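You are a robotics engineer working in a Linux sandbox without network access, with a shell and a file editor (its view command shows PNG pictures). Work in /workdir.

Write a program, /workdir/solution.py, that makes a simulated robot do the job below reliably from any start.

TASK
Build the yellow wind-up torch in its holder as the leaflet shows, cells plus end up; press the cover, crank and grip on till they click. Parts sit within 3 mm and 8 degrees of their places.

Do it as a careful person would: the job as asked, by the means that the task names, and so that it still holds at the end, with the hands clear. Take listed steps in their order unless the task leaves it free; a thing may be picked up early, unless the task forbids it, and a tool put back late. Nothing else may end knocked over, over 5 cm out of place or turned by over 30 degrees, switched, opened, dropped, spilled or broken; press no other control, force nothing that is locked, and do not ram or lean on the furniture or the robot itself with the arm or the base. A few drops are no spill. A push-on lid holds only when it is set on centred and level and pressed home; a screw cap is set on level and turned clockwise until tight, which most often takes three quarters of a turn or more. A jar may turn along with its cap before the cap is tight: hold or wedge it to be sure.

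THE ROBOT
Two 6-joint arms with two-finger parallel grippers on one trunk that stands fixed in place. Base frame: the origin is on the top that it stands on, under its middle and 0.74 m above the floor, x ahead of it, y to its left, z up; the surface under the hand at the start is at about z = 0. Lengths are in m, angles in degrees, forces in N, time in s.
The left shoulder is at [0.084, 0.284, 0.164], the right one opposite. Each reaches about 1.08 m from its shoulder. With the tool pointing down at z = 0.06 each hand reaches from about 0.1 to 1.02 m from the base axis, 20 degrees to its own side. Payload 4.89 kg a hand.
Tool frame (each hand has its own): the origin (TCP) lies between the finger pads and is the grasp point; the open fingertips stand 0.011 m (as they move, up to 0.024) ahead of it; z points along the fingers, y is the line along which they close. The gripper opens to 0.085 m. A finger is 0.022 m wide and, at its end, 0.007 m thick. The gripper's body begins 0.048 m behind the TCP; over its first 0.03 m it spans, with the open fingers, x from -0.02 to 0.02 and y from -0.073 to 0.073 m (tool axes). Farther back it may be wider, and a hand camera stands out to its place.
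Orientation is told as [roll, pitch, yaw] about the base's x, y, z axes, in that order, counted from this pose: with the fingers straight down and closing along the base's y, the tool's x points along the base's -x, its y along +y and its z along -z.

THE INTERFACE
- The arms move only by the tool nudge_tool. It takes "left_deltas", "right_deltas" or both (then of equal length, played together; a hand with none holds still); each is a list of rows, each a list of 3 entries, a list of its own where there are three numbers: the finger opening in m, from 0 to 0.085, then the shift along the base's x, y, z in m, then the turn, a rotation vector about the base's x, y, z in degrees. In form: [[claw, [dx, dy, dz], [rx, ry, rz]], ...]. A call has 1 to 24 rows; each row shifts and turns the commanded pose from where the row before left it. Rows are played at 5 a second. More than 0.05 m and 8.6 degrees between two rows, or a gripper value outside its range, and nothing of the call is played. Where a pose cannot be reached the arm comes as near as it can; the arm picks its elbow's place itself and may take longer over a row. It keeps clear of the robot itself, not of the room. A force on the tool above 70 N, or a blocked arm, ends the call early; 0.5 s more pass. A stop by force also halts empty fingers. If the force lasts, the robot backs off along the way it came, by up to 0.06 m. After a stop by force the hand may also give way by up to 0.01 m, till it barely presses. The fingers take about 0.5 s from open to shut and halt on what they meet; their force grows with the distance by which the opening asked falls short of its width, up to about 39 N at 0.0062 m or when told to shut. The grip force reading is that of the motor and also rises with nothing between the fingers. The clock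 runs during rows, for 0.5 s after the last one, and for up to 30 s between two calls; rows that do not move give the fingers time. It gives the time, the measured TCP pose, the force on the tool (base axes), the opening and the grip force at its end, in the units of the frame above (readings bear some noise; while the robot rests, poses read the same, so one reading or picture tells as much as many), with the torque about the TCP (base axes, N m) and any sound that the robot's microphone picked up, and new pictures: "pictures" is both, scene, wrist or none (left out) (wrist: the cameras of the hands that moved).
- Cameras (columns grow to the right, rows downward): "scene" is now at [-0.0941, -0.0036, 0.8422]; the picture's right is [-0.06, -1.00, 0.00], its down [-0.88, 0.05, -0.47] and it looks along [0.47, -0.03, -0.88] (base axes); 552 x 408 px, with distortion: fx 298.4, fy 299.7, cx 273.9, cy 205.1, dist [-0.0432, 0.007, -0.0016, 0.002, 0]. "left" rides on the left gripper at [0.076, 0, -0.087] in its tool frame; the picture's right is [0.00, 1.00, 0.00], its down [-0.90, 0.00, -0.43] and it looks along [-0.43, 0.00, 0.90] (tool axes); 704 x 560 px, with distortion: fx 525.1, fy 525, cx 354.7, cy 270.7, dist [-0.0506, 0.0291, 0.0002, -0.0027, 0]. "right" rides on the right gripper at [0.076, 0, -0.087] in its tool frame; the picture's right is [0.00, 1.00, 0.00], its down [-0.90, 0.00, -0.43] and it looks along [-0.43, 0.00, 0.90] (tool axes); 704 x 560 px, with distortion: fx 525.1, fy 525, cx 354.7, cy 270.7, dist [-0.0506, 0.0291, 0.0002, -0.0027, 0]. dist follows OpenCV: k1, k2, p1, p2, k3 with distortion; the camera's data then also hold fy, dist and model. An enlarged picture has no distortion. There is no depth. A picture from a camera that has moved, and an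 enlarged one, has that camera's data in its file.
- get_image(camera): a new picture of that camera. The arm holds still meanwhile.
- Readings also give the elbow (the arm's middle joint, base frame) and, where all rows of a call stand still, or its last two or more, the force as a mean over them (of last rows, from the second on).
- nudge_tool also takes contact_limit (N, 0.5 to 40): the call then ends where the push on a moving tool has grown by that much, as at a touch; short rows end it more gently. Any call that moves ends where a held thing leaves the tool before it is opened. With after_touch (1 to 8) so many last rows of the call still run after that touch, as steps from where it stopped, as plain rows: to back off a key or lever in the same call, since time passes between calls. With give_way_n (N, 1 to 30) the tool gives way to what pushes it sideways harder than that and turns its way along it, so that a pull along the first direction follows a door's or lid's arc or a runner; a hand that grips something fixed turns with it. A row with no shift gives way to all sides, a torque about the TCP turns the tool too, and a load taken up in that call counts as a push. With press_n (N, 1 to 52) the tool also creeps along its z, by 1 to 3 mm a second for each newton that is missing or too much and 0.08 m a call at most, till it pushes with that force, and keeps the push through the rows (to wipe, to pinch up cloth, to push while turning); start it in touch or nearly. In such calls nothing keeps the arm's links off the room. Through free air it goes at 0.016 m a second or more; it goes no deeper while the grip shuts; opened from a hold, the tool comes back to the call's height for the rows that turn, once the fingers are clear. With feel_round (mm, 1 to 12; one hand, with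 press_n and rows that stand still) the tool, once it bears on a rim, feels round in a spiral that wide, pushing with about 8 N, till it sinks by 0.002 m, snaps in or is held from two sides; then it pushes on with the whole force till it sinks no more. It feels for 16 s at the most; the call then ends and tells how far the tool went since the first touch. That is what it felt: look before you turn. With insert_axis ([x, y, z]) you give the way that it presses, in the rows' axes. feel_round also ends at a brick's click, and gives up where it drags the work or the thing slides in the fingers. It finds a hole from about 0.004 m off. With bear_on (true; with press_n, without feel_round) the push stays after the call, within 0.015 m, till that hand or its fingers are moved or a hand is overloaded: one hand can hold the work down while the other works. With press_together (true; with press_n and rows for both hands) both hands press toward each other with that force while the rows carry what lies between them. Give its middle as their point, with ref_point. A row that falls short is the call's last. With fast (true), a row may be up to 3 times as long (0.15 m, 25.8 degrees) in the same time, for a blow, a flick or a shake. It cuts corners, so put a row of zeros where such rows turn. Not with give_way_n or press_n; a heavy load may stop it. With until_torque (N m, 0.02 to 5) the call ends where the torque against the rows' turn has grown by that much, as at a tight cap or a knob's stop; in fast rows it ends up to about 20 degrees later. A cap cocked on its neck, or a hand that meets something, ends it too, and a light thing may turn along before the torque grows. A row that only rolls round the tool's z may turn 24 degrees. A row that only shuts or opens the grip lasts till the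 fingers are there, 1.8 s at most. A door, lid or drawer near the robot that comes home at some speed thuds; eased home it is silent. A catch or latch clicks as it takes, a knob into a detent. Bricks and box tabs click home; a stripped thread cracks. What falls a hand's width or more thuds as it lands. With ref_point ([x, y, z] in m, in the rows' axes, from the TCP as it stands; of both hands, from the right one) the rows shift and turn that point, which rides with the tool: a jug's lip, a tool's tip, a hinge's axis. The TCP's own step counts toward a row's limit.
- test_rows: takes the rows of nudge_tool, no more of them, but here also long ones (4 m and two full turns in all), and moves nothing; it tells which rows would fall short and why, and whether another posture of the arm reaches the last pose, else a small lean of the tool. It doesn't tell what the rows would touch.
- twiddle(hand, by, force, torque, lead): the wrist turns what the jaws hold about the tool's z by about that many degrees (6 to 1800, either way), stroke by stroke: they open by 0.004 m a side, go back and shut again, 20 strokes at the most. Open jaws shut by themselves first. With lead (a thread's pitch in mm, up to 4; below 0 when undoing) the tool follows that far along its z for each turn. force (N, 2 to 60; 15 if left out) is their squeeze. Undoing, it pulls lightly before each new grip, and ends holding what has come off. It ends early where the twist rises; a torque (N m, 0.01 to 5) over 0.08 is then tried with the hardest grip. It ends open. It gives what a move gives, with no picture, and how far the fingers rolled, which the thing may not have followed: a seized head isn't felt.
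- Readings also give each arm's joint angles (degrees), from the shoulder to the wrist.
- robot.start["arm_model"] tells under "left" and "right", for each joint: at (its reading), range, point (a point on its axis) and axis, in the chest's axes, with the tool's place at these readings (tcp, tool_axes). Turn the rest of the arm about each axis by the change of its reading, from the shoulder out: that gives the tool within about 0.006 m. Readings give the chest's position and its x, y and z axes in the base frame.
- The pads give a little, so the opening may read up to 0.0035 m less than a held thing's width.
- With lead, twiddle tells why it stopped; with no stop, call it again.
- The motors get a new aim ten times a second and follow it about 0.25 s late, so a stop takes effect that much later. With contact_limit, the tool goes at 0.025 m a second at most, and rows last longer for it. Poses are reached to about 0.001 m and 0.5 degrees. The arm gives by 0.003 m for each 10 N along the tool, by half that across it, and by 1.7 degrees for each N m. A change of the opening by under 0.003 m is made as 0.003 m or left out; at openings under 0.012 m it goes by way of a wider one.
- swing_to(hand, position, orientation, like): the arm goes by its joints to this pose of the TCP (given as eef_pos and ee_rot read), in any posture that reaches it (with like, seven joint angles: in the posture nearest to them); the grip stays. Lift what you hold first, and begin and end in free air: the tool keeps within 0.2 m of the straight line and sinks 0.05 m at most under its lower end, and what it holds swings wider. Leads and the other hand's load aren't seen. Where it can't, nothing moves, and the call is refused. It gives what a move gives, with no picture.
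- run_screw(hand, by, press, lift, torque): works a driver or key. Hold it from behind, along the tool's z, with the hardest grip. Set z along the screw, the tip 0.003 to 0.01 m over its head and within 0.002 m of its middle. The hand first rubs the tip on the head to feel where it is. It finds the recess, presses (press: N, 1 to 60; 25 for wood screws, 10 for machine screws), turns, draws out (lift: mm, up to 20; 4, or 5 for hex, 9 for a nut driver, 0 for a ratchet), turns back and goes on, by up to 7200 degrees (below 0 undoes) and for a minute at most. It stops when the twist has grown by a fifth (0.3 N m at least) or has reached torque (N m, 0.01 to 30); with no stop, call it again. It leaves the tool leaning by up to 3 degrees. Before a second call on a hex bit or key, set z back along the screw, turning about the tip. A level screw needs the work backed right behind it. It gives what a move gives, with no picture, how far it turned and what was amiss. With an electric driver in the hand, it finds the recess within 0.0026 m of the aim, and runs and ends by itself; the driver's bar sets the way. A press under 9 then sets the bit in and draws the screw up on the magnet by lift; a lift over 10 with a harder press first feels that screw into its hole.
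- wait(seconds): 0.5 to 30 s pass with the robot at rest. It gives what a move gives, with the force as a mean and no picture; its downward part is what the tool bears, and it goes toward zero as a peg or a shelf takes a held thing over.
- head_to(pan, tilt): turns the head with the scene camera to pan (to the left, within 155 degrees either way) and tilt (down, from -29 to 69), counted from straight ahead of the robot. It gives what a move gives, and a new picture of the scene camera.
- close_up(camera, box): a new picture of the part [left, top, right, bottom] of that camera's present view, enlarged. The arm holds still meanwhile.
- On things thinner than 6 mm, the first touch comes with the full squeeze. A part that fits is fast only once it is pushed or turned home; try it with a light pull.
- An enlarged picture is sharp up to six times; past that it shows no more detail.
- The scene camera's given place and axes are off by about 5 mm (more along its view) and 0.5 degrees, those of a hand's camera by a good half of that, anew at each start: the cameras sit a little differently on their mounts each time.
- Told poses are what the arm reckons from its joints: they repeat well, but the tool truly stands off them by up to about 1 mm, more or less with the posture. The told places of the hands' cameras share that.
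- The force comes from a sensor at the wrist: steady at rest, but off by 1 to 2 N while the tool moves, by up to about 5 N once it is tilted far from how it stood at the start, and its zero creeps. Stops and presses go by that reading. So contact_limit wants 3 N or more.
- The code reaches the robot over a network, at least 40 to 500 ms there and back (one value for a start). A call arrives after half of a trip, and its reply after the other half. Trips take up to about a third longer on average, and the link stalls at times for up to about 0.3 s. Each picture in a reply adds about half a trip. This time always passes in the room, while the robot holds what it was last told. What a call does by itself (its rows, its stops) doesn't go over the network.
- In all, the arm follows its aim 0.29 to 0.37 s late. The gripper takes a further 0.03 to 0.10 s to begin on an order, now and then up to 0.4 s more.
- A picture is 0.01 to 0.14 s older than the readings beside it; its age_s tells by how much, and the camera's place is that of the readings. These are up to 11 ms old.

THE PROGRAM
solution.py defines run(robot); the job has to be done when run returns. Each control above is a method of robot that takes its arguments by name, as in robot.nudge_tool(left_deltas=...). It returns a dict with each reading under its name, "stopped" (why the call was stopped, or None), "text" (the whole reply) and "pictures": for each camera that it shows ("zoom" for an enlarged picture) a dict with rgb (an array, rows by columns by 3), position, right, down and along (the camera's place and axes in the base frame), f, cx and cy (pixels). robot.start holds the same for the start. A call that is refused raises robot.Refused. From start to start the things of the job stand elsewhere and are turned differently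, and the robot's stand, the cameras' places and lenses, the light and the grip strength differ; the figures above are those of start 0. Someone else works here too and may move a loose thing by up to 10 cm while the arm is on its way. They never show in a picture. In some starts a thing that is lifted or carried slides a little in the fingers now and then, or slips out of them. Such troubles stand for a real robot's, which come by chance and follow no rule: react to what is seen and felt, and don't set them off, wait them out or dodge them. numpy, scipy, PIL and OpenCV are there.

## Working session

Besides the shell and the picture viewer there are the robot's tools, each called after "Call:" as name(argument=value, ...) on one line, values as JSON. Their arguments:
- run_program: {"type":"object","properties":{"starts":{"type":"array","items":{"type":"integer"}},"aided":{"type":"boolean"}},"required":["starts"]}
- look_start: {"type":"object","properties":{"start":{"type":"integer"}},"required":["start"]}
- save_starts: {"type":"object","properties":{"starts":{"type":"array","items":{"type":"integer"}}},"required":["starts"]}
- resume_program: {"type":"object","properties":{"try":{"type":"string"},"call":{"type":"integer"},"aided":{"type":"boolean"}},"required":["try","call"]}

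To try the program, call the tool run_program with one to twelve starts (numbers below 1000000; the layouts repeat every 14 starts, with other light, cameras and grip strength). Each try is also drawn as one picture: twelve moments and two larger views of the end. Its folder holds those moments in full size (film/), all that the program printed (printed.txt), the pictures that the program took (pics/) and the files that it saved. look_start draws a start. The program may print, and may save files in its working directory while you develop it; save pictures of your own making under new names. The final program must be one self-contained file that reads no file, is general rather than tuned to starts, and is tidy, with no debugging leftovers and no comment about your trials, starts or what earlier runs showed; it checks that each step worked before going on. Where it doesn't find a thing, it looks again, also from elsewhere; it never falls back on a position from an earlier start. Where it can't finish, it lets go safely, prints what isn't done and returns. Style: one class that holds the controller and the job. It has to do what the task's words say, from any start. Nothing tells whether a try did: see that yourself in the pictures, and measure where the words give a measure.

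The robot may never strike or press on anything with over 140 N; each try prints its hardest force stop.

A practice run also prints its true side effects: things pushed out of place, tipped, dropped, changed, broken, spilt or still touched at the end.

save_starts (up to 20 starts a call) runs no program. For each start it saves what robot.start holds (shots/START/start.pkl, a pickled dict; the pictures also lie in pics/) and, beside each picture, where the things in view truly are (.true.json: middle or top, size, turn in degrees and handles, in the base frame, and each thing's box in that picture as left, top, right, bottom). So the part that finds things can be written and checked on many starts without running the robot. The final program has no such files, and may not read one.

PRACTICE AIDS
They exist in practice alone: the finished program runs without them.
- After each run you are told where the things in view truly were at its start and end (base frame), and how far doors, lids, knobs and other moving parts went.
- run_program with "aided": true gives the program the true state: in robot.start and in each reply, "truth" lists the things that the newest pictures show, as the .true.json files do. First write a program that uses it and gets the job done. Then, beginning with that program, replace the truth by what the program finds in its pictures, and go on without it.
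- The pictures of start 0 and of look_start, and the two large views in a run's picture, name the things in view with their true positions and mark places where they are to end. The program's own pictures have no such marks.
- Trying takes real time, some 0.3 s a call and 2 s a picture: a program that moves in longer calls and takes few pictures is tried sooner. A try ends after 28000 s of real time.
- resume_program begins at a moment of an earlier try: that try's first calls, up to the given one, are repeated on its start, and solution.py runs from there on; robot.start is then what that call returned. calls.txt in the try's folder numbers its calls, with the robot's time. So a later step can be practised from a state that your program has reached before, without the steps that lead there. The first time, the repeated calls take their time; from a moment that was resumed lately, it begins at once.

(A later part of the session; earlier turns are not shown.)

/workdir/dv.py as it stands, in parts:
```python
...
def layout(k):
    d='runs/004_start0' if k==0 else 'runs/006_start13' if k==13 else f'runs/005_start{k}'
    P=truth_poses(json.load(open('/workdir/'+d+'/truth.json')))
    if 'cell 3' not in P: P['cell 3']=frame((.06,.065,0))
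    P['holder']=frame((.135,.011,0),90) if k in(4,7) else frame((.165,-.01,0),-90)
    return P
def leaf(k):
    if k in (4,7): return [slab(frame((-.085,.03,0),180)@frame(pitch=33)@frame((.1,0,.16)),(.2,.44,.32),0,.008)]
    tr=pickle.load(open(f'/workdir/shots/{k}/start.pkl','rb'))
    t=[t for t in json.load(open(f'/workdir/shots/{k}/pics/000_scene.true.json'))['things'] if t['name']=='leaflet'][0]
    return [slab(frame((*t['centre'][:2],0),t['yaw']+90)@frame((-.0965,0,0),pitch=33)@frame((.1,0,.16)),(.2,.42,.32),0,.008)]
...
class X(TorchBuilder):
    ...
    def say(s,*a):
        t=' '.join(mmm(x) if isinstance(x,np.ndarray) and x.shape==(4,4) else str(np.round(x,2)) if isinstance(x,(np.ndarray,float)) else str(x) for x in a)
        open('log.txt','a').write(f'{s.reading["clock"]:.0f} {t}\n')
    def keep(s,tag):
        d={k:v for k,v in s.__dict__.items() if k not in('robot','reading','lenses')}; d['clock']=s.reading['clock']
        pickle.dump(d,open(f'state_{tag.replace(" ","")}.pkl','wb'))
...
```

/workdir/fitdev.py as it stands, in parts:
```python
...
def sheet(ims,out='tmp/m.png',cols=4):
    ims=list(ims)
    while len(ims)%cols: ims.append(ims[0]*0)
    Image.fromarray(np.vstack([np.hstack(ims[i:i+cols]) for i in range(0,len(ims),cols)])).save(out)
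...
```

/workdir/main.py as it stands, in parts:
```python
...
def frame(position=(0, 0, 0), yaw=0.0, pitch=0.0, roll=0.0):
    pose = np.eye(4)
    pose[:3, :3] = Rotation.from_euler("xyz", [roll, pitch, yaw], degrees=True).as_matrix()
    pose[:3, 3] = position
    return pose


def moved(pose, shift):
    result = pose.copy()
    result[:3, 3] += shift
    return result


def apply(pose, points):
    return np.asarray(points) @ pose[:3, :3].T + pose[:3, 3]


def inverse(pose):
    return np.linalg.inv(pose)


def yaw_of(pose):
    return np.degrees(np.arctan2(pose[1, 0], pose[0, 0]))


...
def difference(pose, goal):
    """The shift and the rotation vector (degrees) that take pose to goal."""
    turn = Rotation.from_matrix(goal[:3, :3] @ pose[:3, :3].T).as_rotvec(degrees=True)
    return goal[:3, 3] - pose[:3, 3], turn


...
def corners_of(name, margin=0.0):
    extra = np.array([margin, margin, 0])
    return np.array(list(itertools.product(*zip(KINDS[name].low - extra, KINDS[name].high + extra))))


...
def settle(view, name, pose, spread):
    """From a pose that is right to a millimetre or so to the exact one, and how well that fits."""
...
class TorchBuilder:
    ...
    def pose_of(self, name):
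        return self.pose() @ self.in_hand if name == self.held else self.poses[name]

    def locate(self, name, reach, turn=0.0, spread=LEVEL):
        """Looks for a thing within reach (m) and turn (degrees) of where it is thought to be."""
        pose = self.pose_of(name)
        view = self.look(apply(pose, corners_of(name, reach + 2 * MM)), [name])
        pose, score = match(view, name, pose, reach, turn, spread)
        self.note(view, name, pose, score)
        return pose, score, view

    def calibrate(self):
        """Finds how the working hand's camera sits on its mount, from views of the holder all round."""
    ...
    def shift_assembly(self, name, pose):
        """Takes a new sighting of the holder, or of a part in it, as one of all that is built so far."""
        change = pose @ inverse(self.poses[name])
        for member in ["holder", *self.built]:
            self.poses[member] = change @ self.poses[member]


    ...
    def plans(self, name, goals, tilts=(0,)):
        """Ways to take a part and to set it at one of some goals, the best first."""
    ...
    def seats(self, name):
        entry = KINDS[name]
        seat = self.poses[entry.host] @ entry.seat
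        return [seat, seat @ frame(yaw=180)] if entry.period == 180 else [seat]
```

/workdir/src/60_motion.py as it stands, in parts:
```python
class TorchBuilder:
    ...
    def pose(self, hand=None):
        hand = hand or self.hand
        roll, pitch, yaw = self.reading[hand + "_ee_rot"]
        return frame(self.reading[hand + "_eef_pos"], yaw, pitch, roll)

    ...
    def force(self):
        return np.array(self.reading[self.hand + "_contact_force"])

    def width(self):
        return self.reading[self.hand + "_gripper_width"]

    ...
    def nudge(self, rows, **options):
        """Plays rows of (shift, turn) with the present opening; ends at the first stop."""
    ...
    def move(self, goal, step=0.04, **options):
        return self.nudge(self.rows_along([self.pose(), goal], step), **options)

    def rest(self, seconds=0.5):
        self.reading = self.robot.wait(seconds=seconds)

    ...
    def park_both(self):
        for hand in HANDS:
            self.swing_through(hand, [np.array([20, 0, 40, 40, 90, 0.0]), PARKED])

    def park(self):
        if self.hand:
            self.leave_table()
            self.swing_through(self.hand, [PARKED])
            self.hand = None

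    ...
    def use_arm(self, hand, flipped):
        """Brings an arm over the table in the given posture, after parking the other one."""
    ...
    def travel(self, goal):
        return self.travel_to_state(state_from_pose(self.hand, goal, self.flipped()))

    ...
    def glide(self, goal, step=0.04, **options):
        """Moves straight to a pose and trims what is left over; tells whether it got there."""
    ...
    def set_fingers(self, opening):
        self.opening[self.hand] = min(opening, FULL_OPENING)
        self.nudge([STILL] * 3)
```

```bash
cd /workdir; cat > solution.py <<'EOF'
import sys; sys.path.insert(0,'/workdir')
from dv import *
K=9
class Y(X):
    def err(s,goal,point=(0,0,0)):
        sh,t=difference(s.pose(),goal); return f'err {np.round(sh*1000,2)} {np.round(t,2)} point {np.round((apply(goal,point)-apply(s.pose(),point))*1000,2)}'
    def extra(s):
        known=('left_','right_','chest','head','clock','pictures','text','truth')
        return {k:v for k,v in s.reading.items() if not k.startswith(known) and v}
    def step(s,name):
        s.keep(name); entry=KINDS[name]
        plan=s.plans(name,s.seats(name))[0]
        s.use_arm(plan.hand,plan.flipped)
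        if s.hand not in s.calibrated: s.calibrate()
        s.say('==',name,plan.hand,plan.flipped)
        s.opening[s.hand]=plan.hold.width+TAKING_PLAY
        up=frame((0,0,HOVER))
        assert s.travel(s.poses[name]@plan.grasp@up)
        s.rest()
        s.poses[name]=s.locate(name,0.008,6)[0]
        goal=s.poses[name]@plan.grasp
        s.glide(goal@frame((0,0,0.025))); s.glide(goal,0.004,contact_limit=6); s.say(s.err(goal),s.reading['stopped'])
        s.set_fingers(0); s.say('width',s.width(),s.reading[s.hand+'_grasp_force'],s.force())
        p,score,view=s.locate(name,0.003,3)
        s.held=name; s.in_hand=inverse(s.pose())@p; s.say('in hand',s.in_hand,'free',inverse(s.pose())@settle(view,name,p,FREE)[0])
        s.rise(0.012,0.004); s.say('lifted',s.force(),s.extra())
        s.move(s.pose()@up)
        k=int(np.argmin([np.abs(g-plan.goal).sum() for g in s.seats(name)]))
        rel=inverse(plan.goal)@plan.release
        top=max(apply(s.poses[n],corners_of(n))[:,2].max() for n in ['holder']+s.built)
        seat=s.seats(name)[k]
        rise=top+0.012-seat[2,3]
        assert s.travel(moved(seat@rel,UP*rise)),s.reading['stopped']
        s.rest()
        p,score,view=s.locate(name,0.003,2)
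        s.in_hand=inverse(s.pose())@p; s.say('in hand',s.in_hand,'free',inverse(s.pose())@settle(view,name,p,FREE)[0])
        ref='holder' if name in('case','cover') else 'cover' if 'cover' in s.built else 'case'
        h,score,view=s.locate(ref,0.003,1); s.say('free',settle(view,ref,h,FREE)[0]); s.shift_assembly(ref,h)
        seat=s.seats(name)[k]
        if not entry.period: seat=seat@frame(yaw=yaw_of(inverse(seat)@s.pose_of(name)))
        goal=seat@inverse(s.in_hand); pt=s.in_hand[:3,3]
        s.glide(moved(goal,UP*rise)); above=moved(goal,UP*(entry.entry+0.003)); s.glide(above,0.005,contact_limit=6); s.say(s.err(above,pt),s.reading['stopped'])
        if entry.high[0]<.03: s.aim(above,pt); s.say(s.err(above,pt))
        log=[]
        for i in range(int(entry.entry/MM)+(26 if entry.clicks else 9)):
            s.nudge([(-UP*MM,np.zeros(3))]); d=(s.pose()[:3,3]-goal[:3,3])*1000; f=s.force()
            log.append('%.1f:%.0f,%.0f,%.0f'%(d[2],*f)+(str(s.extra()) if s.extra() else ''))
            if f[2]>(3 if name=='button' else 10 if not entry.clicks else 48) or s.reading['stopped']: break
        s.say('  ',' '.join(log),s.err(goal,pt))
        if s.force()[2]>4: s.nudge([(UP*s.force()[2]*0.25*MM,np.zeros(3))]); s.say('eased',s.force(),s.err(goal,pt))
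        s.held=None; s.poses[name]=seat; s.built.append(name)
        s.set_fingers(plan.hold.width+LEAVING_PLAY)
        s.rise(0.045); s.rest()
        p,score,view=s.locate(name,0.003,2); s.say('seat',inverse(seat)@p,'free',inverse(seat)@settle(view,name,p,FREE)[0])
        if name in('case','board','cover','crank'): s.poses[name]=p
def run(robot):
    b=Y(robot); b.park_both(); b.poses=layout(K); b.furniture=leaf(K)
    for name in STEPS: b.step(name)
    b.keep('end'); b.park()
EOF
```

```text
(no output)
```

Call:
run_program(starts=[9], aided=true)

```text
start 9: the program ran to its end; ended at 909 s after 717 calls; force stops 0; side effects: none; picture: runs/014_start9/film.png
truly, at the start (base frame, m): bottom case middle [0.299, 0.208, 0.016], turned -93.0 degrees; short cell middle [0.323, 0.026, 0.009], turned -104.0 degrees; short cell middle [0.167, 0.173, 0.009], turned -51.0 degrees; short cell middle [0.157, 0.259, 0.009], turned 11.0 degrees; dynamo middle [0.241, 0.1, 0.01], turned -50.0 degrees; white gear middle [0.226, 0.221, 0.006], turned -95.0 degrees; blue gear middle [0.049, 0.077, 0.006], turned -69.0 degrees; red gear middle [0.02, 0.245, 0.013], turned -92.0 degrees; switch board middle [0.013, -0.11, 0.018], turned -88.0 degrees; triple reflector middle [0.174, -0.167, 0.013], turned -91.0 degrees; flat lens middle [0.014, -0.15, 0.018], turned -88.0 degrees; top cover middle [0.24, -0.285, 0.014], turned -85.0 degrees; crank arm middle [0.103, -0.192, 0.008], turned 7.0 degrees; crank grip middle [0.049, -0.248, 0.008], turned -99.0 degrees; leaflet middle [0.474, 0.011, 0.133], turned -97.0 degrees; gear carton middle [0.53, 0.44, 0.065], turned -87.0 degrees
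truly, at the end (base frame, m): bottom case middle [0.165, -0.013, 0.024], turned -90.0 degrees; push button middle [0.166, -0.053, 0.042], turned -60.0 degrees; triple reflector middle [0.166, -0.066, 0.024], turned -90.0 degrees; top cover middle [0.165, -0.013, 0.033], turned -90.0 degrees; crank arm middle [0.17, -0.024, 0.054], turned -87.0 degrees; crank grip middle [0.173, -0.027, 0.061], turned -172.0 degrees
```

```bash
cd /workdir; cut -c1-520 runs/014_start9/log.txt | awk 'NR<24 || /== red/{f=1} NR>=24 && !g && !/== red/{f=0} /== red/{g=1} f'
```

```text
18   1 calibrate holder score 0.75 [163.9 -11.2 1.6 y-89.7 t0.2]
23   2 calibrate holder score 0.58 [166.2 -10.9 0.4 y-89.6 t0.1]
28   3 calibrate holder score 0.71 [165.5 -9.4 1.0 y-89.8 t0.1]
32   4 calibrate holder score 0.81 [165.0 -9.2 0.9 y-89.6 t0.1]
44   5 calibrate holder score 0.73 [163.8 -8.9 1.3 y-89.7 t0.1]
55   6 calibrate holder score 0.66 [165.3 -9.6 1.1 y-89.6 t0.2]
55 mount [0.2 -0.9 1.5 y-0.3 t0.3] holder [164.8 -10.2 0.0 y-89.3 t0.0]
55 == case right False
62   7 step case score 0.73 [299.3 208.0 0.0 y-92.7 t0.0]
66 err [-0.09 -0.11  0.06] [-0.11 -0.2  -0.08] point [-0.09 -0.11  0.06] None
68 width 0.06 33.6 [0.1 0.2 0.8]
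68   8 step case score 0.66 [299.7 208.3 0.0 y-92.5 t0.0]
68 in hand [0.2 -0.2 -22.2 y-179.9 t0.1] free [-0.0 -0.2 -21.8 y-179.9 t0.3]
70 lifted [ 0.2  0.1 -0.3] {"right joints allow a turn about the tool's z of": [200.0, -140.0]}
75   9 step case score 0.62 [165.0 -12.1 27.1 y-89.0 t0.3]
75 in hand [0.1 -0.2 -22.2 y-179.9 t0.1] free [0.0 -0.2 -21.9 y-179.8 t0.3]
75   10 step holder score 0.57 [165.0 -10.6 0.0 y-89.5 t0.0]
75 free [165.1 -10.6 0.4 y-89.4 t0.4]
79 err [ 0.48 -0.52 -0.11] [-0.1 -0.2  0. ] point [ 0.56 -0.56 -0.11] None
94    10.4:-0,-0,-0{"right joints allow a turn about the tool's z of": [200.0, -140.0]} 10.4:0,0,-0{"right joints allow a turn about the tool's z of": [200.0, -140.0]} 9.2:-0,-0,-0{"right joints allow a turn about the tool's z of": [200.0, -140.0]} 8.1:0,-0,-0{"right joints allow a turn about the tool's z of": [200.0, -140.0]} 6.8:-0,0,-0{"right joints allow a turn about the tool's z of": [200.0, -140.0]} 5.7:-0,-0,-0{"right joints allow a turn about the tool's z of": [200.0, -140.0]} 4.8:0,0,0{"right joints allow 
95 eased [-0.6 -1.1  3.2] err [-0.02 -0.02 -0.21] [-0.1 -0.1  0. ] point [ 0.02 -0.06 -0.21]
99   11 step case score 0.72 [165.0 -13.1 8.0 y-89.3 t0.0]
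99 seat [0.1 -0.1 0.0 y0.1 t0.0] free [0.2 -0.1 0.2 y0.2 t0.1]
412 == red gear right False
417   42 step red gear score 0.67 [20.2 244.6 0.0 y-89.9 t0.0]
422 err [-0.3   0.27 -0.21] [ 0.24  0.21 -0.24] point [-0.3   0.27 -0.21] None
424 width 0.01 33.6 [ 0.1 -0.1  0.7]
424   43 step red gear score 0.59 [20.9 244.5 0.0 y-90.6 t0.0]
424 in hand [0.4 -0.1 -29.1 y-150.9 t0.3] free [0.5 -0.2 -29.2 y-151.0 t0.5]
426 lifted [-0.2 -0.4 -0.3] {"right joints allow a turn about the tool's z of": [140.0, -180.0]}
431   44 step red gear score 0.53 [168.3 -7.7 51.8 y-50.4 t0.5]
431 in hand [0.4 -0.1 -29.1 y-151.0 t0.3] free [0.4 -0.1 -29.1 y-151.0 t0.4]
431   45 step case score 0.67 [165.3 -12.5 8.0 y-89.5 t0.0]
431 free [165.4 -12.5 8.6 y-89.4 t0.4]
437 err [-0.31  0.19 -0.18] [ 0.21 -0.06 -0.  ] point [-0.28  0.3  -0.18] None
438 err [-0.41  0.19 -0.18] [-0.42 -0.48 -0.  ] point [-0.17 -0.02 -0.18]
454    11.7:0,0,0{"right joints allow a turn about the tool's z of": [220.0, -130.0]} 10.5:-0,-0,0{"right joints allow a turn about the tool's z of": [220.0, -130.0]} 9.3:-0,-0,0{"right joints allow a turn about the tool's z of": [220.0, -130.0]} 8.4:-0,-0,0{"right joints allow a turn about the tool's z of": [220.0, -130.0]} 7.5:0,-0,0{"right joints allow a turn about the tool's z of": [220.0, -130.0]} 6.8:0,-0,0{"right joints allow a turn about the tool's z of": [220.0, -130.0]} 5.7:-0,-0,0{"right joints allow a t
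455 eased [-0.5 -1.4  6.5] err [-0.51  0.19 -0.38] [-0.32 -0.47 -0.  ] point [-0.28  0.03 -0.38]
459   46 step red gear score 0.62 [169.4 -9.1 30.0 y-50.9 t0.0]
459 seat [0.1 -0.1 0.0 y-0.5 t0.0] free [0.3 -0.2 0.4 y-0.5 t0.2]
475 == board right True
480   47 step board score 0.81 [12.3 -109.7 4.0 y-87.6 t0.0]
485 err [ 0.21 -0.16 -0.31] [ 0.2  -0.09 -0.17] point [ 0.21 -0.16 -0.31] None
486 width 0.01 33.4 [ 0.  -0.3  0.8]
486   48 step board score 0.58 [12.0 -109.3 4.0 y-87.5 t0.0]
486 in hand [-0.0 -0.3 -42.5 y89.9 t0.2] free [0.1 0.2 -42.7 y91.4 t1.0]
488 lifted [ 0.1 -0.3 -0.7] {"right joints allow a turn about the tool's z of": [100.0, -80.0]}
493   49 step board score 0.61 [166.0 -51.4 67.0 y-89.0 t0.3]
493 in hand [0.0 -0.0 -42.5 y90.6 t0.2] free [0.1 0.3 -42.7 y91.2 t1.3]
493   50 step case score 0.64 [164.7 -11.7 8.0 y-89.4 t0.0]
493 free [164.9 -11.8 8.7 y-89.3 t0.0]
498 err [-0.2   0.19  0.42] [ 0.    0.   -0.03] point [-0.2   0.19  0.42] None
498 err [-0.2   0.19  0.42] [ 0.    0.   -0.03] point [-0.2   0.19  0.42]
510    7.8:0,-0,1{"right joints allow a turn about the tool's z of": [120.0, -220.0]} 6.7:-0,-0,1{"right joints allow a turn about the tool's z of": [120.0, -220.0]} 5.6:0,0,1{"right joints allow a turn about the tool's z of": [120.0, -220.0]} 4.3:0,-0,0{"right joints allow a turn about the tool's z of": [120.0, -220.0]} 3.3:-0,-0,0{"right joints allow a turn about the tool's z of": [120.0, -220.0]} 2.6:0,-0,0{"right joints allow a turn about the tool's z of": [120.0, -220.0]} 1.5:0,-0,0{"right joints allow a turn 
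511 eased [ 0.  -0.2  6.7] err [0.1  0.09 0.22] [ 0.    0.   -0.03] point [0.1  0.09 0.22]
516   51 step board score 0.76 [165.4 -51.6 11.0 y-89.4 t0.0]
516 seat [0.4 0.3 0.0 y-0.0 t0.0] free [0.3 0.6 0.8 y-0.0 t0.2]
516 == button right True
522   52 step button score 0.87 [225.3 -132.9 0.0 y-80.0 t0.0]
528 err [ 0.01 -0.35 -0.2 ] [-0.28  0.15 -0.2 ] point [ 0.01 -0.35 -0.2 ] None
529 width 0.01 34.0 [-0.2 -0.5  0.9]
529   53 step button score 0.63 [225.0 -133.0 0.0 y-80.0 t0.0]
529 in hand [0.5 -0.3 -29.5 y19.8 t0.3] free [0.4 -0.3 -29.5 y19.8 t0.7]
531 lifted [ 0.2 -0.3 -0.4] {"right joints allow a turn about the tool's z of": [210.0, -130.0]}
535   54 step button score 0.64 [165.3 -52.5 66.5 y-60.0 t0.4]
535 in hand [0.5 -0.3 -29.5 y19.8 t0.3] free [0.1 -0.3 -29.0 y19.8 t0.7]
535   55 step case score 0.55 [164.4 -12.6 8.0 y-89.4 t0.0]
535 free [164.3 -12.1 9.0 y-89.3 t0.3]
540 err [0.01 0.01 0.32] [ 0.16  0.23 -0.  ] point [-0.11  0.09  0.32] None
540 err [0.01 0.01 0.32] [ 0.16  0.23 -0.  ] point [-0.11  0.09  0.32]
550    7.9:0,-0,0{"right joints allow a turn about the tool's z of": [220.0, -120.0]} 7.8:0,-0,0{"right joints allow a turn about the tool's z of": [220.0, -120.0]} 6.1:-0,0,1{"right joints allow a turn about the tool's z of": [220.0, -120.0]} 5.2:-0,0,1{"right joints allow a turn about the tool's z of": [220.0, -120.0]} 3.8:-0,-0,0{"right joints allow a turn about the tool's z of": [220.0, -120.0]} 2.7:-0,-0,0{"right joints allow a turn about the tool's z of": [220.0, -120.0]} 1.9:-0,-0,1{"right joints allow a tur
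554   56 step button score 0.75 [165.7 -52.3 33.0 y-60.0 t0.0]
554 seat [0.1 0.5 0.0 y0.0 t0.0] free [-0.4 0.6 1.0 y-0.0 t0.2]
554 == lens right True
558   57 step lens score 0.57 [13.7 -150.1 4.0 y-87.6 t0.0]
562 err [-0.24 -0.02  0.41] [-0.1  -0.1   0.11] point [-0.24 -0.02  0.41] None
564 width 0.04 33.4 [-0.3 -0.1  0.4]
564   58 step lens score 0.67 [13.3 -150.4 4.0 y-87.6 t0.0]
564 in hand [0.3 -0.6 -39.4 y0.1 t0.1] free [0.4 -0.3 -39.1 y0.7 t1.0]
566 lifted [ 0.1  0.4 -0.3] {"right joints allow a turn about the tool's z of": [190.0, -150.0]}
570   59 step lens score 0.78 [164.3 -79.1 67.7 y-89.2 t0.3]
570 in hand [0.3 -0.6 -39.4 y0.1 t0.1] free [0.6 -0.4 -39.5 y0.5 t0.6]
570   60 step case score 0.62 [164.1 -12.3 8.0 y-89.3 t0.0]
570 free [164.1 -12.0 8.7 y-89.3 t0.1]
578 err [ 0.28  0.53 -0.27] [-0.2  -0.   -0.13] point [ 0.28  0.39 -0.27] None
579 err [ 0.28  0.63 -0.17] [-0.71  0.59 -0.12] point [-0.13  0.14 -0.17]
597    15.0:-0,-0,0{"right joints allow a turn about the tool's z of": [210.0, -130.0]} 14.0:0,-0,0{"right joints allow a turn about the tool's z of": [210.0, -130.0]} 13.0:-0,-0,1{"right joints allow a turn about the tool's z of": [210.0, -130.0]} 11.7:-0,-1,0{"right joints allow a turn about the tool's z of": [210.0, -130.0]} 10.7:-0,-0,0{"right joints allow a turn about the tool's z of": [210.0, -130.0]} 10.6:0,-0,0{"right joints allow a turn about the tool's z of": [210.0, -130.0]} 9.8:-0,-1,0{"right joints all
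598 eased [ 0.  -0.5  3.9] err [0.48 0.53 0.03] [-0.71  0.49 -0.12] point [0.14 0.04 0.03]
602   61 step lens score 0.58 [165.0 -78.3 11.0 y-89.0 t0.0]
602 seat [-0.3 0.1 0.0 y0.3 t0.0] free [-0.6 0.2 1.0 y0.3 t0.5]
602 == reflector right True
606   62 step reflector score 0.83 [173.9 -167.2 0.0 y-90.2 t0.0]
613 err [-0.48 -0.05  0.05] [ 0.2  -0.2  -0.06] point [-0.48 -0.05  0.05] None
615 width 0.04 33.4 [ 0.  -0.4  0.5]
615   63 step reflector score 0.72 [173.8 -167.6 0.0 y-89.5 t0.0]
615 in hand [3.2 -0.4 -38.8 y0.6 t0.3] free [3.4 -0.3 -38.8 y0.4 t0.6]
617 lifted [ 0.1 -0.1 -0.4] {"right joints allow a turn about the tool's z of": [220.0, -120.0]}
622   64 step reflector score 0.74 [164.0 -66.9 66.9 y-89.3 t0.1]
622 in hand [3.3 -0.4 -38.8 y0.3 t0.3] free [3.5 -0.3 -38.9 y0.4 t0.5]
622   65 step case score 0.62 [164.2 -12.3 8.0 y-89.3 t0.0]
622 free [164.3 -12.0 8.9 y-89.4 t0.1]
627 err [-0.4  -0.26 -0.17] [ 0.    0.1  -0.03] point [-0.47 -0.26 -0.17] None
628 err [-0.4  -0.36 -0.27] [ 0.41 -0.5  -0.12] point [-0.07 -0.08 -0.3 ]
640    8.0:0,-0,0{"right joints allow a turn about the tool's z of": [210.0, -130.0]} 7.0:0,-0,1{"right joints allow a turn about the tool's z of": [210.0, -130.0]} 6.0:-0,-0,1{"right joints allow a turn about the tool's z of": [210.0, -130.0]} 4.8:0,-0,0{"right joints allow a turn about the tool's z of": [210.0, -130.0]} 3.8:-0,-1,0{"right joints allow a turn about the tool's z of": [210.0, -130.0]} 2.8:0,-1,-0{"right joints allow a turn about the tool's z of": [210.0, -130.0]} 1.8:-0,-0,0{"right joints allow a tu
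641 eased [-0.2 -0.7  4.2] err [-0.4  -0.26 -0.27] [ 0.31 -0.6  -0.02] point [ 0.   -0.05 -0.3 ]
645   66 step reflector score 0.83 [165.4 -65.9 11.0 y-89.4 t0.0]
645 seat [-0.2 0.5 0.0 y-0.0 t0.0] free [-0.7 0.4 0.9 y-0.0 t0.1]
645 == cover right True
650   67 step cover score 0.43 [239.3 -284.2 -0.0 y-83.9 t0.0]
655 err [-0.06  0.2   0.36] [ 0.1   0.01 -0.2 ] point [-0.06  0.2   0.36] None
657 width 0.06 33.6 [0.3 0.  0.8]
657   68 step cover score 0.35 [238.8 -285.3 -0.0 y-83.9 t0.0]
657 in hand [1.0 -0.8 -27.4 y-0.2 t0.2] free [0.6 -1.9 -26.5 y-0.0 t3.2]
659 lifted [ 0.2  0.2 -1. ] {"right joints allow a turn about the tool's z of": [270.0, -80.0]}
664   69 step cover score 0.39 [163.3 -12.7 68.0 y-89.8 t0.1]
664 in hand [0.7 -1.0 -27.4 y-0.4 t0.2] free [0.7 -2.1 -26.7 y-0.3 t3.7]
664   70 step holder score 0.78 [164.4 -9.8 0.0 y-89.4 t0.0]
664 free [164.5 -9.8 0.2 y-89.4 t0.2]
669 err [ 0.02 -0.17  0.33] [0.1  0.   0.07] point [ 0.02 -0.13  0.33] None
704    13.5:-0,-0,-0{"right joints allow a turn about the tool's z of": [210.0, -140.0]} 13.5:-0,-0,-0{"right joints allow a turn about the tool's z of": [210.0, -140.0]} 12.3:-0,-0,-0{"right joints allow a turn about the tool's z of": [210.0, -140.0]} 11.0:-0,-0,-0{"right joints allow a turn about the tool's z of": [210.0, -140.0]} 9.8:0,-1,0{"right joints allow a turn about the tool's z of": [210.0, -140.0]} 8.7:-0,-1,-0{"right joints allow a turn about the tool's z of": [210.0, -140.0]} 7.6:-0,-0,-0{"right joint
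705 eased [-0.6  0.  12.4] err [ 0.52 -0.27  8.83] [0.1  0.   0.17] point [ 0.52 -0.23  8.83]
709   71 step cover score 0.41 [164.4 -11.9 19.0 y-88.1 t0.0]
709 seat [-0.4 0.0 -0.0 y1.2 t0.0] free [-0.3 0.2 -1.5 y0.8 t0.4]
733   72 calibrate holder score 0.71 [164.8 -7.7 2.5 y-90.6 t0.1]
738   73 calibrate holder score 0.67 [164.6 -10.2 2.6 y-90.4 t0.1]
751   74 calibrate holder score 0.64 [165.9 -11.3 0.1 y-90.3 t0.1]
755   75 calibrate holder score 0.63 [169.3 -9.2 1.6 y-90.3 t0.0]
760   76 calibrate holder score 0.64 [167.1 -7.3 1.6 y-90.3 t0.2]
765   77 calibrate holder score 0.58 [168.6 -10.2 1.8 y-90.2 t0.0]
765 mount [-3.5 1.7 2.5 y0.1 t0.5] holder [166.3 -8.8 0.0 y-90.3 t0.0]
765 == crank left False
775   78 step crank score 0.68 [90.9 -193.1 0.0 y6.4 t0.0]
781 err [-0.49 -0.26  0.33] [ 0.11 -0.09  0.15] point [-0.49 -0.26  0.33] None
782 width 0.02 33.9 [-0.6  0.1  0.3]
782   79 step crank score 0.67 [91.2 -194.5 0.0 y7.7 t0.0]
782 in hand [-0.4 -1.7 -26.4 y1.0 t0.1] free [-0.8 -1.4 -25.8 y0.8 t1.0]
784 lifted [-0.3  0.1  0.1] {"left joints allow a turn about the tool's z of": [250.0, -90.0]}
791   80 step crank score 0.66 [169.2 -7.2 67.1 y-88.1 t0.2]
791 in hand [-0.4 -1.6 -26.4 y0.9 t0.1] free [-0.7 -1.4 -25.9 y0.8 t1.0]
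791   81 step cover score 0.47 [164.7 -11.0 19.0 y-89.2 t0.0]
791 free [164.8 -11.1 17.9 y-89.4 t1.1]
797 err [0.25 0.23 0.3 ] [ 0.   -0.1   0.22] point [0.3  0.23 0.29] None
828    9.9:-0,0,1{"left joints allow a turn about the tool's z of": [140.0, -200.0]} 8.7:-0,0,0{"left joints allow a turn about the tool's z of": [140.0, -200.0]} 7.7:-0,0,0{"left joints allow a turn about the tool's z of": [140.0, -200.0]} 6.8:-0,0,0{"left joints allow a turn about the tool's z of": [140.0, -200.0]} 5.9:-0,0,0{"left joints allow a turn about the tool's z of": [140.0, -200.0]} 4.5:-1,-0,0{"left joints allow a turn about the tool's z of": [140.0, -200.0]} 3.6:-1,0,0{"left joints allow a turn about t
829 eased [-0.7 -2.6 16.5] err [-0.35  2.23  3.9 ] [0.4  0.1  0.22] point [-0.39  2.41  3.9 ]
834   82 step crank score 0.52 [169.2 -10.2 47.0 y-89.4 t0.0]
834 seat [2.6 0.4 0.0 y-0.2 t0.0] free [1.5 0.6 1.3 y0.1 t2.7]
834 == grip left False
839   83 step grip score 0.83 [49.6 -249.0 0.0 y-99.0 t0.0]
846 err [0.05 0.19 0.37] [-0.05  0.09 -0.2 ] point [0.05 0.19 0.37] None
848 width 0.01 33.7 [-0.9  0.4  0.7]
848   84 step grip score 0.77 [48.2 -250.1 0.0 y-99.0 t0.0]
848 in hand [0.0 -1.7 -27.8 y-40.2 t0.1] free [-0.5 -1.4 -27.2 y-40.2 t1.1]
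850 lifted [-0.5  0.  -0.2] {"left joints allow a turn about the tool's z of": [180.0, -120.0]}
855   85 step grip score 0.70 [167.7 -40.3 73.8 y-129.3 t0.6]
855 in hand [0.0 -1.7 -27.8 y-40.2 t0.1] free [-0.5 -1.4 -27.3 y-40.2 t0.9]
855   86 step cover score 0.49 [165.5 -6.5 19.0 y-89.7 t0.0]
855 free [165.4 -4.8 18.0 y-89.9 t0.8]
862 err [-0.11 -0.19  0.4 ] [-0.2 -0.1  0. ] point [-0.06 -0.28  0.39] None
864 err [-0.11 -0.19  0.3 ] [-0.2 -0.1  0. ] point [-0.06 -0.28  0.29]
895    10.1:-0,1,1{"left joints allow a turn about the tool's z of": [140.0, -200.0]} 9.1:-1,1,0{"left joints allow a turn about the tool's z of": [140.0, -200.0]} 8.1:-1,0,0{"left joints allow a turn about the tool's z of": [140.0, -200.0]} 7.9:-1,1,3{"left joints allow a turn about the tool's z of": [140.0, -200.0]} 7.9:-1,1,6{"left joints allow a turn about the tool's z of": [140.0, -200.0]} 7.9:-1,2,9{"left joints allow a turn about the tool's z of": [140.0, -200.0]} 7.8:-0,-0,11{"left joints allow a turn about
896 eased [ 0.8  3.6 14.5] err [-0.21 -0.89  7.  ] [0.1 0.  0.1] point [-0.21 -0.84  7.  ]
900   87 step grip score 0.22 [165.7 -38.2 54.0 y-129.3 t0.0]
900 seat [4.6 -1.8 -0.0 y-0.0 t0.0] free [4.8 -2.0 -0.2 y-0.0 t0.9]
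```

View /workdir/runs/014_start9/film.png

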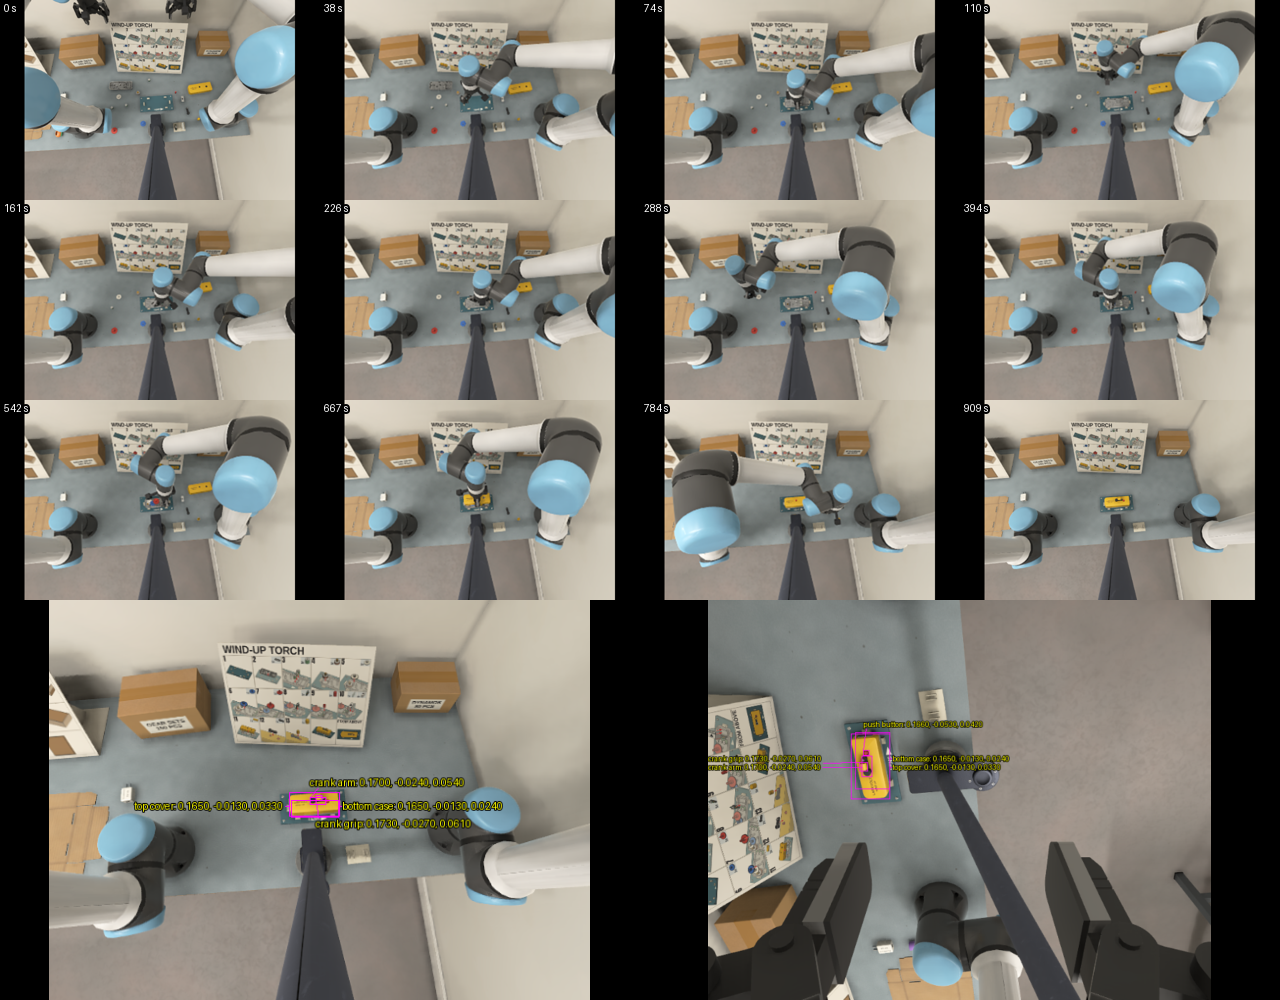

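```bash
cd /workdir; sed -E 's/\{"(left|right) joints allow[^]]*\]\}//g; s/"(left|right) joints allow[^]]*\], ?//g' runs/014_start9/log.txt | grep -E '^[0-9]+ +-?[0-9.]+:|==' | cut -c1-900; python - <<'EOF'
from dv import *
import glob
fs=[glob.glob(f'runs/014_start9/v/{n:03d}*.jpg')[0] for n in (67,68,69,71,80,81,82,85,86,87,56,66)]
sheet([cv2.resize(np.array(Image.open(f)),(420,420)) for f in fs],cols=4)
EOF
```

```text
55 == case right False
94    10.4:-0,-0,-0 10.4:0,0,-0 9.2:-0,-0,-0 8.1:0,-0,-0 6.8:-0,0,-0 5.7:-0,-0,-0 4.8:0,0,0 3.6:1,0,0 2.6:0,-0,0 1.5:0,-0,-0 0.4:-0,-0,2 0.4:0,0,-0 0.3:0,1,2 0.3:-1,0,5 0.2:0,1,8 0.2:-1,-3,16 err [-0.02 -0.82 -0.21] [-0.2 -0.   0.1] point [-0.02 -0.9  -0.21]
99 == cell 1 right False
140    7.6:0,-0,0 6.4:0,0,0 5.2:0,-0,0 5.2:-1,0,3 3.8:0,-0,0 2.9:0,0,1 1.6:0,0,0 0.6:-0,0,0 -0.1:-0,0,2 -0.1:-1,-0,3 -0.4:-1,-1,6 -0.4:-2,-2,10 -0.4:-2,-2,12 err [-0.21 -0.55  0.41] [ 0.27 -0.36  0.  ] point [-0.01 -0.39  0.41]
144 == cell 2 right False
182    8.3:-0,0,0 7.5:-0,0,0 6.6:-0,-0,0 5.4:-0,-0,0 4.5:0,0,1 3.3:-0,-0,-0 2.2:0,0,0 1.3:0,0,0 0.1:0,0,0 -0.1:-0,-0,3 -0.1:-0,-0,3 -0.1:-1,-1,6 -0.1:-2,-2,9 -0.2:-2,-2,12 err [-0.21  0.13  0.21] [-0.21 -0.84  0.  ] point [0.29 0.   0.2 ]
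187 == cell 3 right False
231    8.2:-0,-0,0 7.3:-0,-0,0 6.2:-1,-0,0 5.3:0,0,0 4.1:0,0,0 3.2:-0,0,0 2.3:-0,0,0 1.1:-0,-0,0 -0.0:-0,0,0 -0.1:-0,0,3 -0.1:-1,-1,6 -0.1:-1,-1,6 -0.1:-2,-2,9 -0.1:-2,-2,12 err [-0.08 -0.04  0.11] [-0.11  0.5  -0.  ] point [-0.37 -0.1   0.11]
236 == dynamo right False
278    6.9:0,-0,0 5.7:0,-0,0 4.6:0,-0,0 3.5:0,0,-0 2.7:-0,0,0 1.5:-0,0,1 0.2:0,0,1 0.2:-0,-0,0 -0.0:-0,0,3 -0.0:-1,-1,6 -0.1:-1,-1,9 -0.2:-1,-3,12 err [-0.07 -0.14  0.21] [-0.01  0.14  0.  ] point [-0.16 -0.15  0.21]
282 == white gear right False
326    11.1:0,0,0 9.9:-0,-0,0 9.0:-0,-0,0 8.0:0,-0,0 6.9:0,-0,0 5.9:-0,0,0 5.9:-0,0,0 3.8:-0,0,0 2.9:0,0,0 1.8:-0,-0,0 0.9:-0,-0,0 0.8:0,-0,0 -0.0:-0,-1,4 -0.1:-1,-2,6 -0.1:-1,-2,9 -0.2:-1,-3,12 err [ 0.19 -0.81  0.21] [ 0.9  -0.75  0.  ] point [ 0.57 -0.35  0.21]
347 == blue gear right True
392    10.9:0,0,0 10.8:-0,-0,0 9.2:0,-0,0 8.1:0,-0,0 7.5:0,-1,1 6.4:-0,-1,1 5.3:-0,-0,0 4.2:0,-0,0 3.1:-0,0,0 2.2:-0,0,0 1.2:-0,-0,0 -0.1:-0,-0,0 -0.2:-0,-0,2 -0.2:-0,0,3 -0.2:-0,0,6 -0.3:-0,-0,8 -0.3:-0,-0,11 err [-0.39 -0.01  0.31] [ 0.31 -0.56  0.  ] point [-0.1   0.15  0.31]
412 == red gear right False
454    11.7:0,0,0 10.5:-0,-0,0 9.3:-0,-0,0 8.4:-0,-0,0 7.5:0,-0,0 6.8:0,-0,0 5.7:-0,-0,0 4.5:-0,-0,1 3.5:0,-0,0 2.3:-0,-0,0 1.4:-0,-0,0 0.5:0,0,0 0.4:-0,-0,3 0.4:0,-0,3 0.4:-1,-2,6 0.3:-1,-2,9 0.3:-1,-2,12 err [-0.41  0.19 -0.28] [-0.32 -0.47 -0.1 ] point [-0.18  0.03 -0.28]
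475 == board right True
510    7.8:0,-0,1 6.7:-0,-0,1 5.6:0,0,1 4.3:0,-0,0 3.3:-0,-0,0 2.6:0,-0,0 1.5:0,-0,0 0.1:0,-0,1 -0.1:0,0,3 -0.2:-0,-0,4 -0.2:0,-0,6 -0.2:-0,-0,9 -0.3:0,-0,12 err [0.1  0.09 0.32] [ 0.    0.   -0.03] point [0.1  0.09 0.32]
516 == button right True
550    7.9:0,-0,0 7.8:0,-0,0 6.1:-0,0,1 5.2:-0,0,1 3.8:-0,-0,0 2.7:-0,-0,0 1.9:-0,-0,1 1.9:0,-0,0 0.1:0,-0,0 -0.2:-0,-0,3 -0.3:0,-0,4 err [0.01 0.01 0.32] [ 0.18  0.13 -0.  ] point [-0.06  0.1   0.32]
554 == lens right True
597    15.0:-0,-0,0 14.0:0,-0,0 13.0:-0,-0,1 11.7:-0,-1,0 10.7:-0,-0,0 10.6:0,-0,0 9.8:-0,-1,0 8.1:0,-1,0 6.9:0,-1,0 5.7:-0,-0,0 4.7:-0,-0,0 4.7:-0,-1,0 2.7:-0,-1,0 1.7:-0,-1,-0 0.7:-0,-1,0 0.7:-0,-0,0 -0.0:0,-0,3 -0.0:1,-1,6 -0.0:0,-1,9 -0.1:1,-0,12 err [0.28 0.53 0.13] [-0.6   0.29 -0.13] point [0.07 0.11 0.13]
602 == reflector right True
640    8.0:0,-0,0 7.0:0,-0,1 6.0:-0,-0,1 4.8:0,-0,0 3.8:-0,-1,0 2.8:0,-1,-0 1.8:-0,-0,0 0.7:-0,-0,0 0.3:-0,-0,2 0.3:-1,-0,3 0.2:-0,-1,6 0.1:-1,-0,9 0.1:-1,-1,12 err [-0.3  -0.26 -0.07] [ 0.3  -0.3  -0.03] point [-0.1  -0.05 -0.09]
645 == cover right True
704    13.5:-0,-0,-0 13.5:-0,-0,-0 12.3:-0,-0,-0 11.0:-0,-0,-0 9.8:0,-1,0 8.7:-0,-1,-0 7.6:-0,-0,-0 7.6:-0,-0,-0 6.4:0,-0,-0 5.1:0,-0,-0 4.0:-1,-0,0 2.8:-0,-0,0 1.4:-0,-0,0 1.0:0,-0,1 0.9:-0,-0,3 0.9:0,-0,6 1.0:-0,-0,8 1.0:-0,-0,12 0.9:0,-0,14 0.8:-0,-0,17 0.8:-0,0,19 0.7:-1,-1,22 -0.1:-1,-0,23{'heard': 'snap'} -0.2:-0,-0,25 -0.2:-1,-0,28 -0.2:-0,-0,30 -0.4:-1,-0,32 -0.6:-1,-1,33 -2.0:-1,-1,33 -3.0:-1,-1,33 -4.0:-1,-1,33 -5.4:-1,-1,33 -6.3:-1,-0,33 -6.4:-1,-0,33 -7.9:-1,-0,33 -8.7:-1,-0,34 -8.8:-0,-0,36 -9.0:-1,-0,39 err [ 0.42 -0.27  9.03] [0.1  0.   0.17] point [ 0.42 -0.23  9.03]
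765 == crank left False
828    9.9:-0,0,1 8.7:-0,0,0 7.7:-0,0,0 6.8:-0,0,0 5.9:-0,0,0 4.5:-1,-0,0 3.6:-1,0,0 2.5:-1,-0,0 1.6:-1,-1,1 1.2:-1,-1,2 1.2:-1,0,4 1.1:-1,1,6 1.2:-1,1,9 1.1:-2,0,11 1.1:-2,0,14 1.0:-1,1,16 0.9:-3,1,19 0.8:-1,1,21 -0.2:-1,0,21{'heard': 'snap'} -0.3:-1,1,24 -0.7:-2,0,25 -1.7:-2,1,25 -2.8:-2,0,25 -3.8:-2,-0,25 -4.0:-2,2,26 -4.0:-2,0,29 -4.1:-3,0,32 -4.1:-3,1,34 -4.1:-4,2,37 -4.1:-4,2,40 -4.2:-4,3,43 -4.2:-4,4,46 -4.2:-5,5,48 -4.2:-5,5,51 err [-0.45  2.53  4.2 ] [0.3  0.1  0.22] point [-0.49  2.67  4.2 ]
834 == grip left False
895    10.1:-0,1,1 9.1:-1,1,0 8.1:-1,0,0 7.9:-1,1,3 7.9:-1,1,6 7.9:-1,2,9 7.8:-0,-0,11 7.7:-2,3,14 7.6:-0,1,16 7.0:-2,1,16 6.4:-1,3,17 6.1:-0,5,19 3.8:-2,5,17 2.3:-2,5,16 1.5:-3,8,17 0.5:-3,9,17 -0.8:-3,8,16 -0.8:-3,6,18 -0.9:-3,9,21 -1.2:-4,8,22 -1.3:-4,10,26 -1.6:-4,11,28 -1.8:-3,12,28 -2.1:-4,12,30 -3.3:-4,11,31 -3.4:-4,11,30 -3.7:-2,12,33 -4.7:-4,12,34 -4.9:-2,10,36 -5.6:-4,10,37 -5.7:-2,13,39 -6.1:-2,13,41 -6.5:-2,11,43 -6.9:-3,11,46 err [-0.31 -0.89  6.9 ] [0.1 0.  0. ] point [-0.31 -0.84  6.9 ]
```

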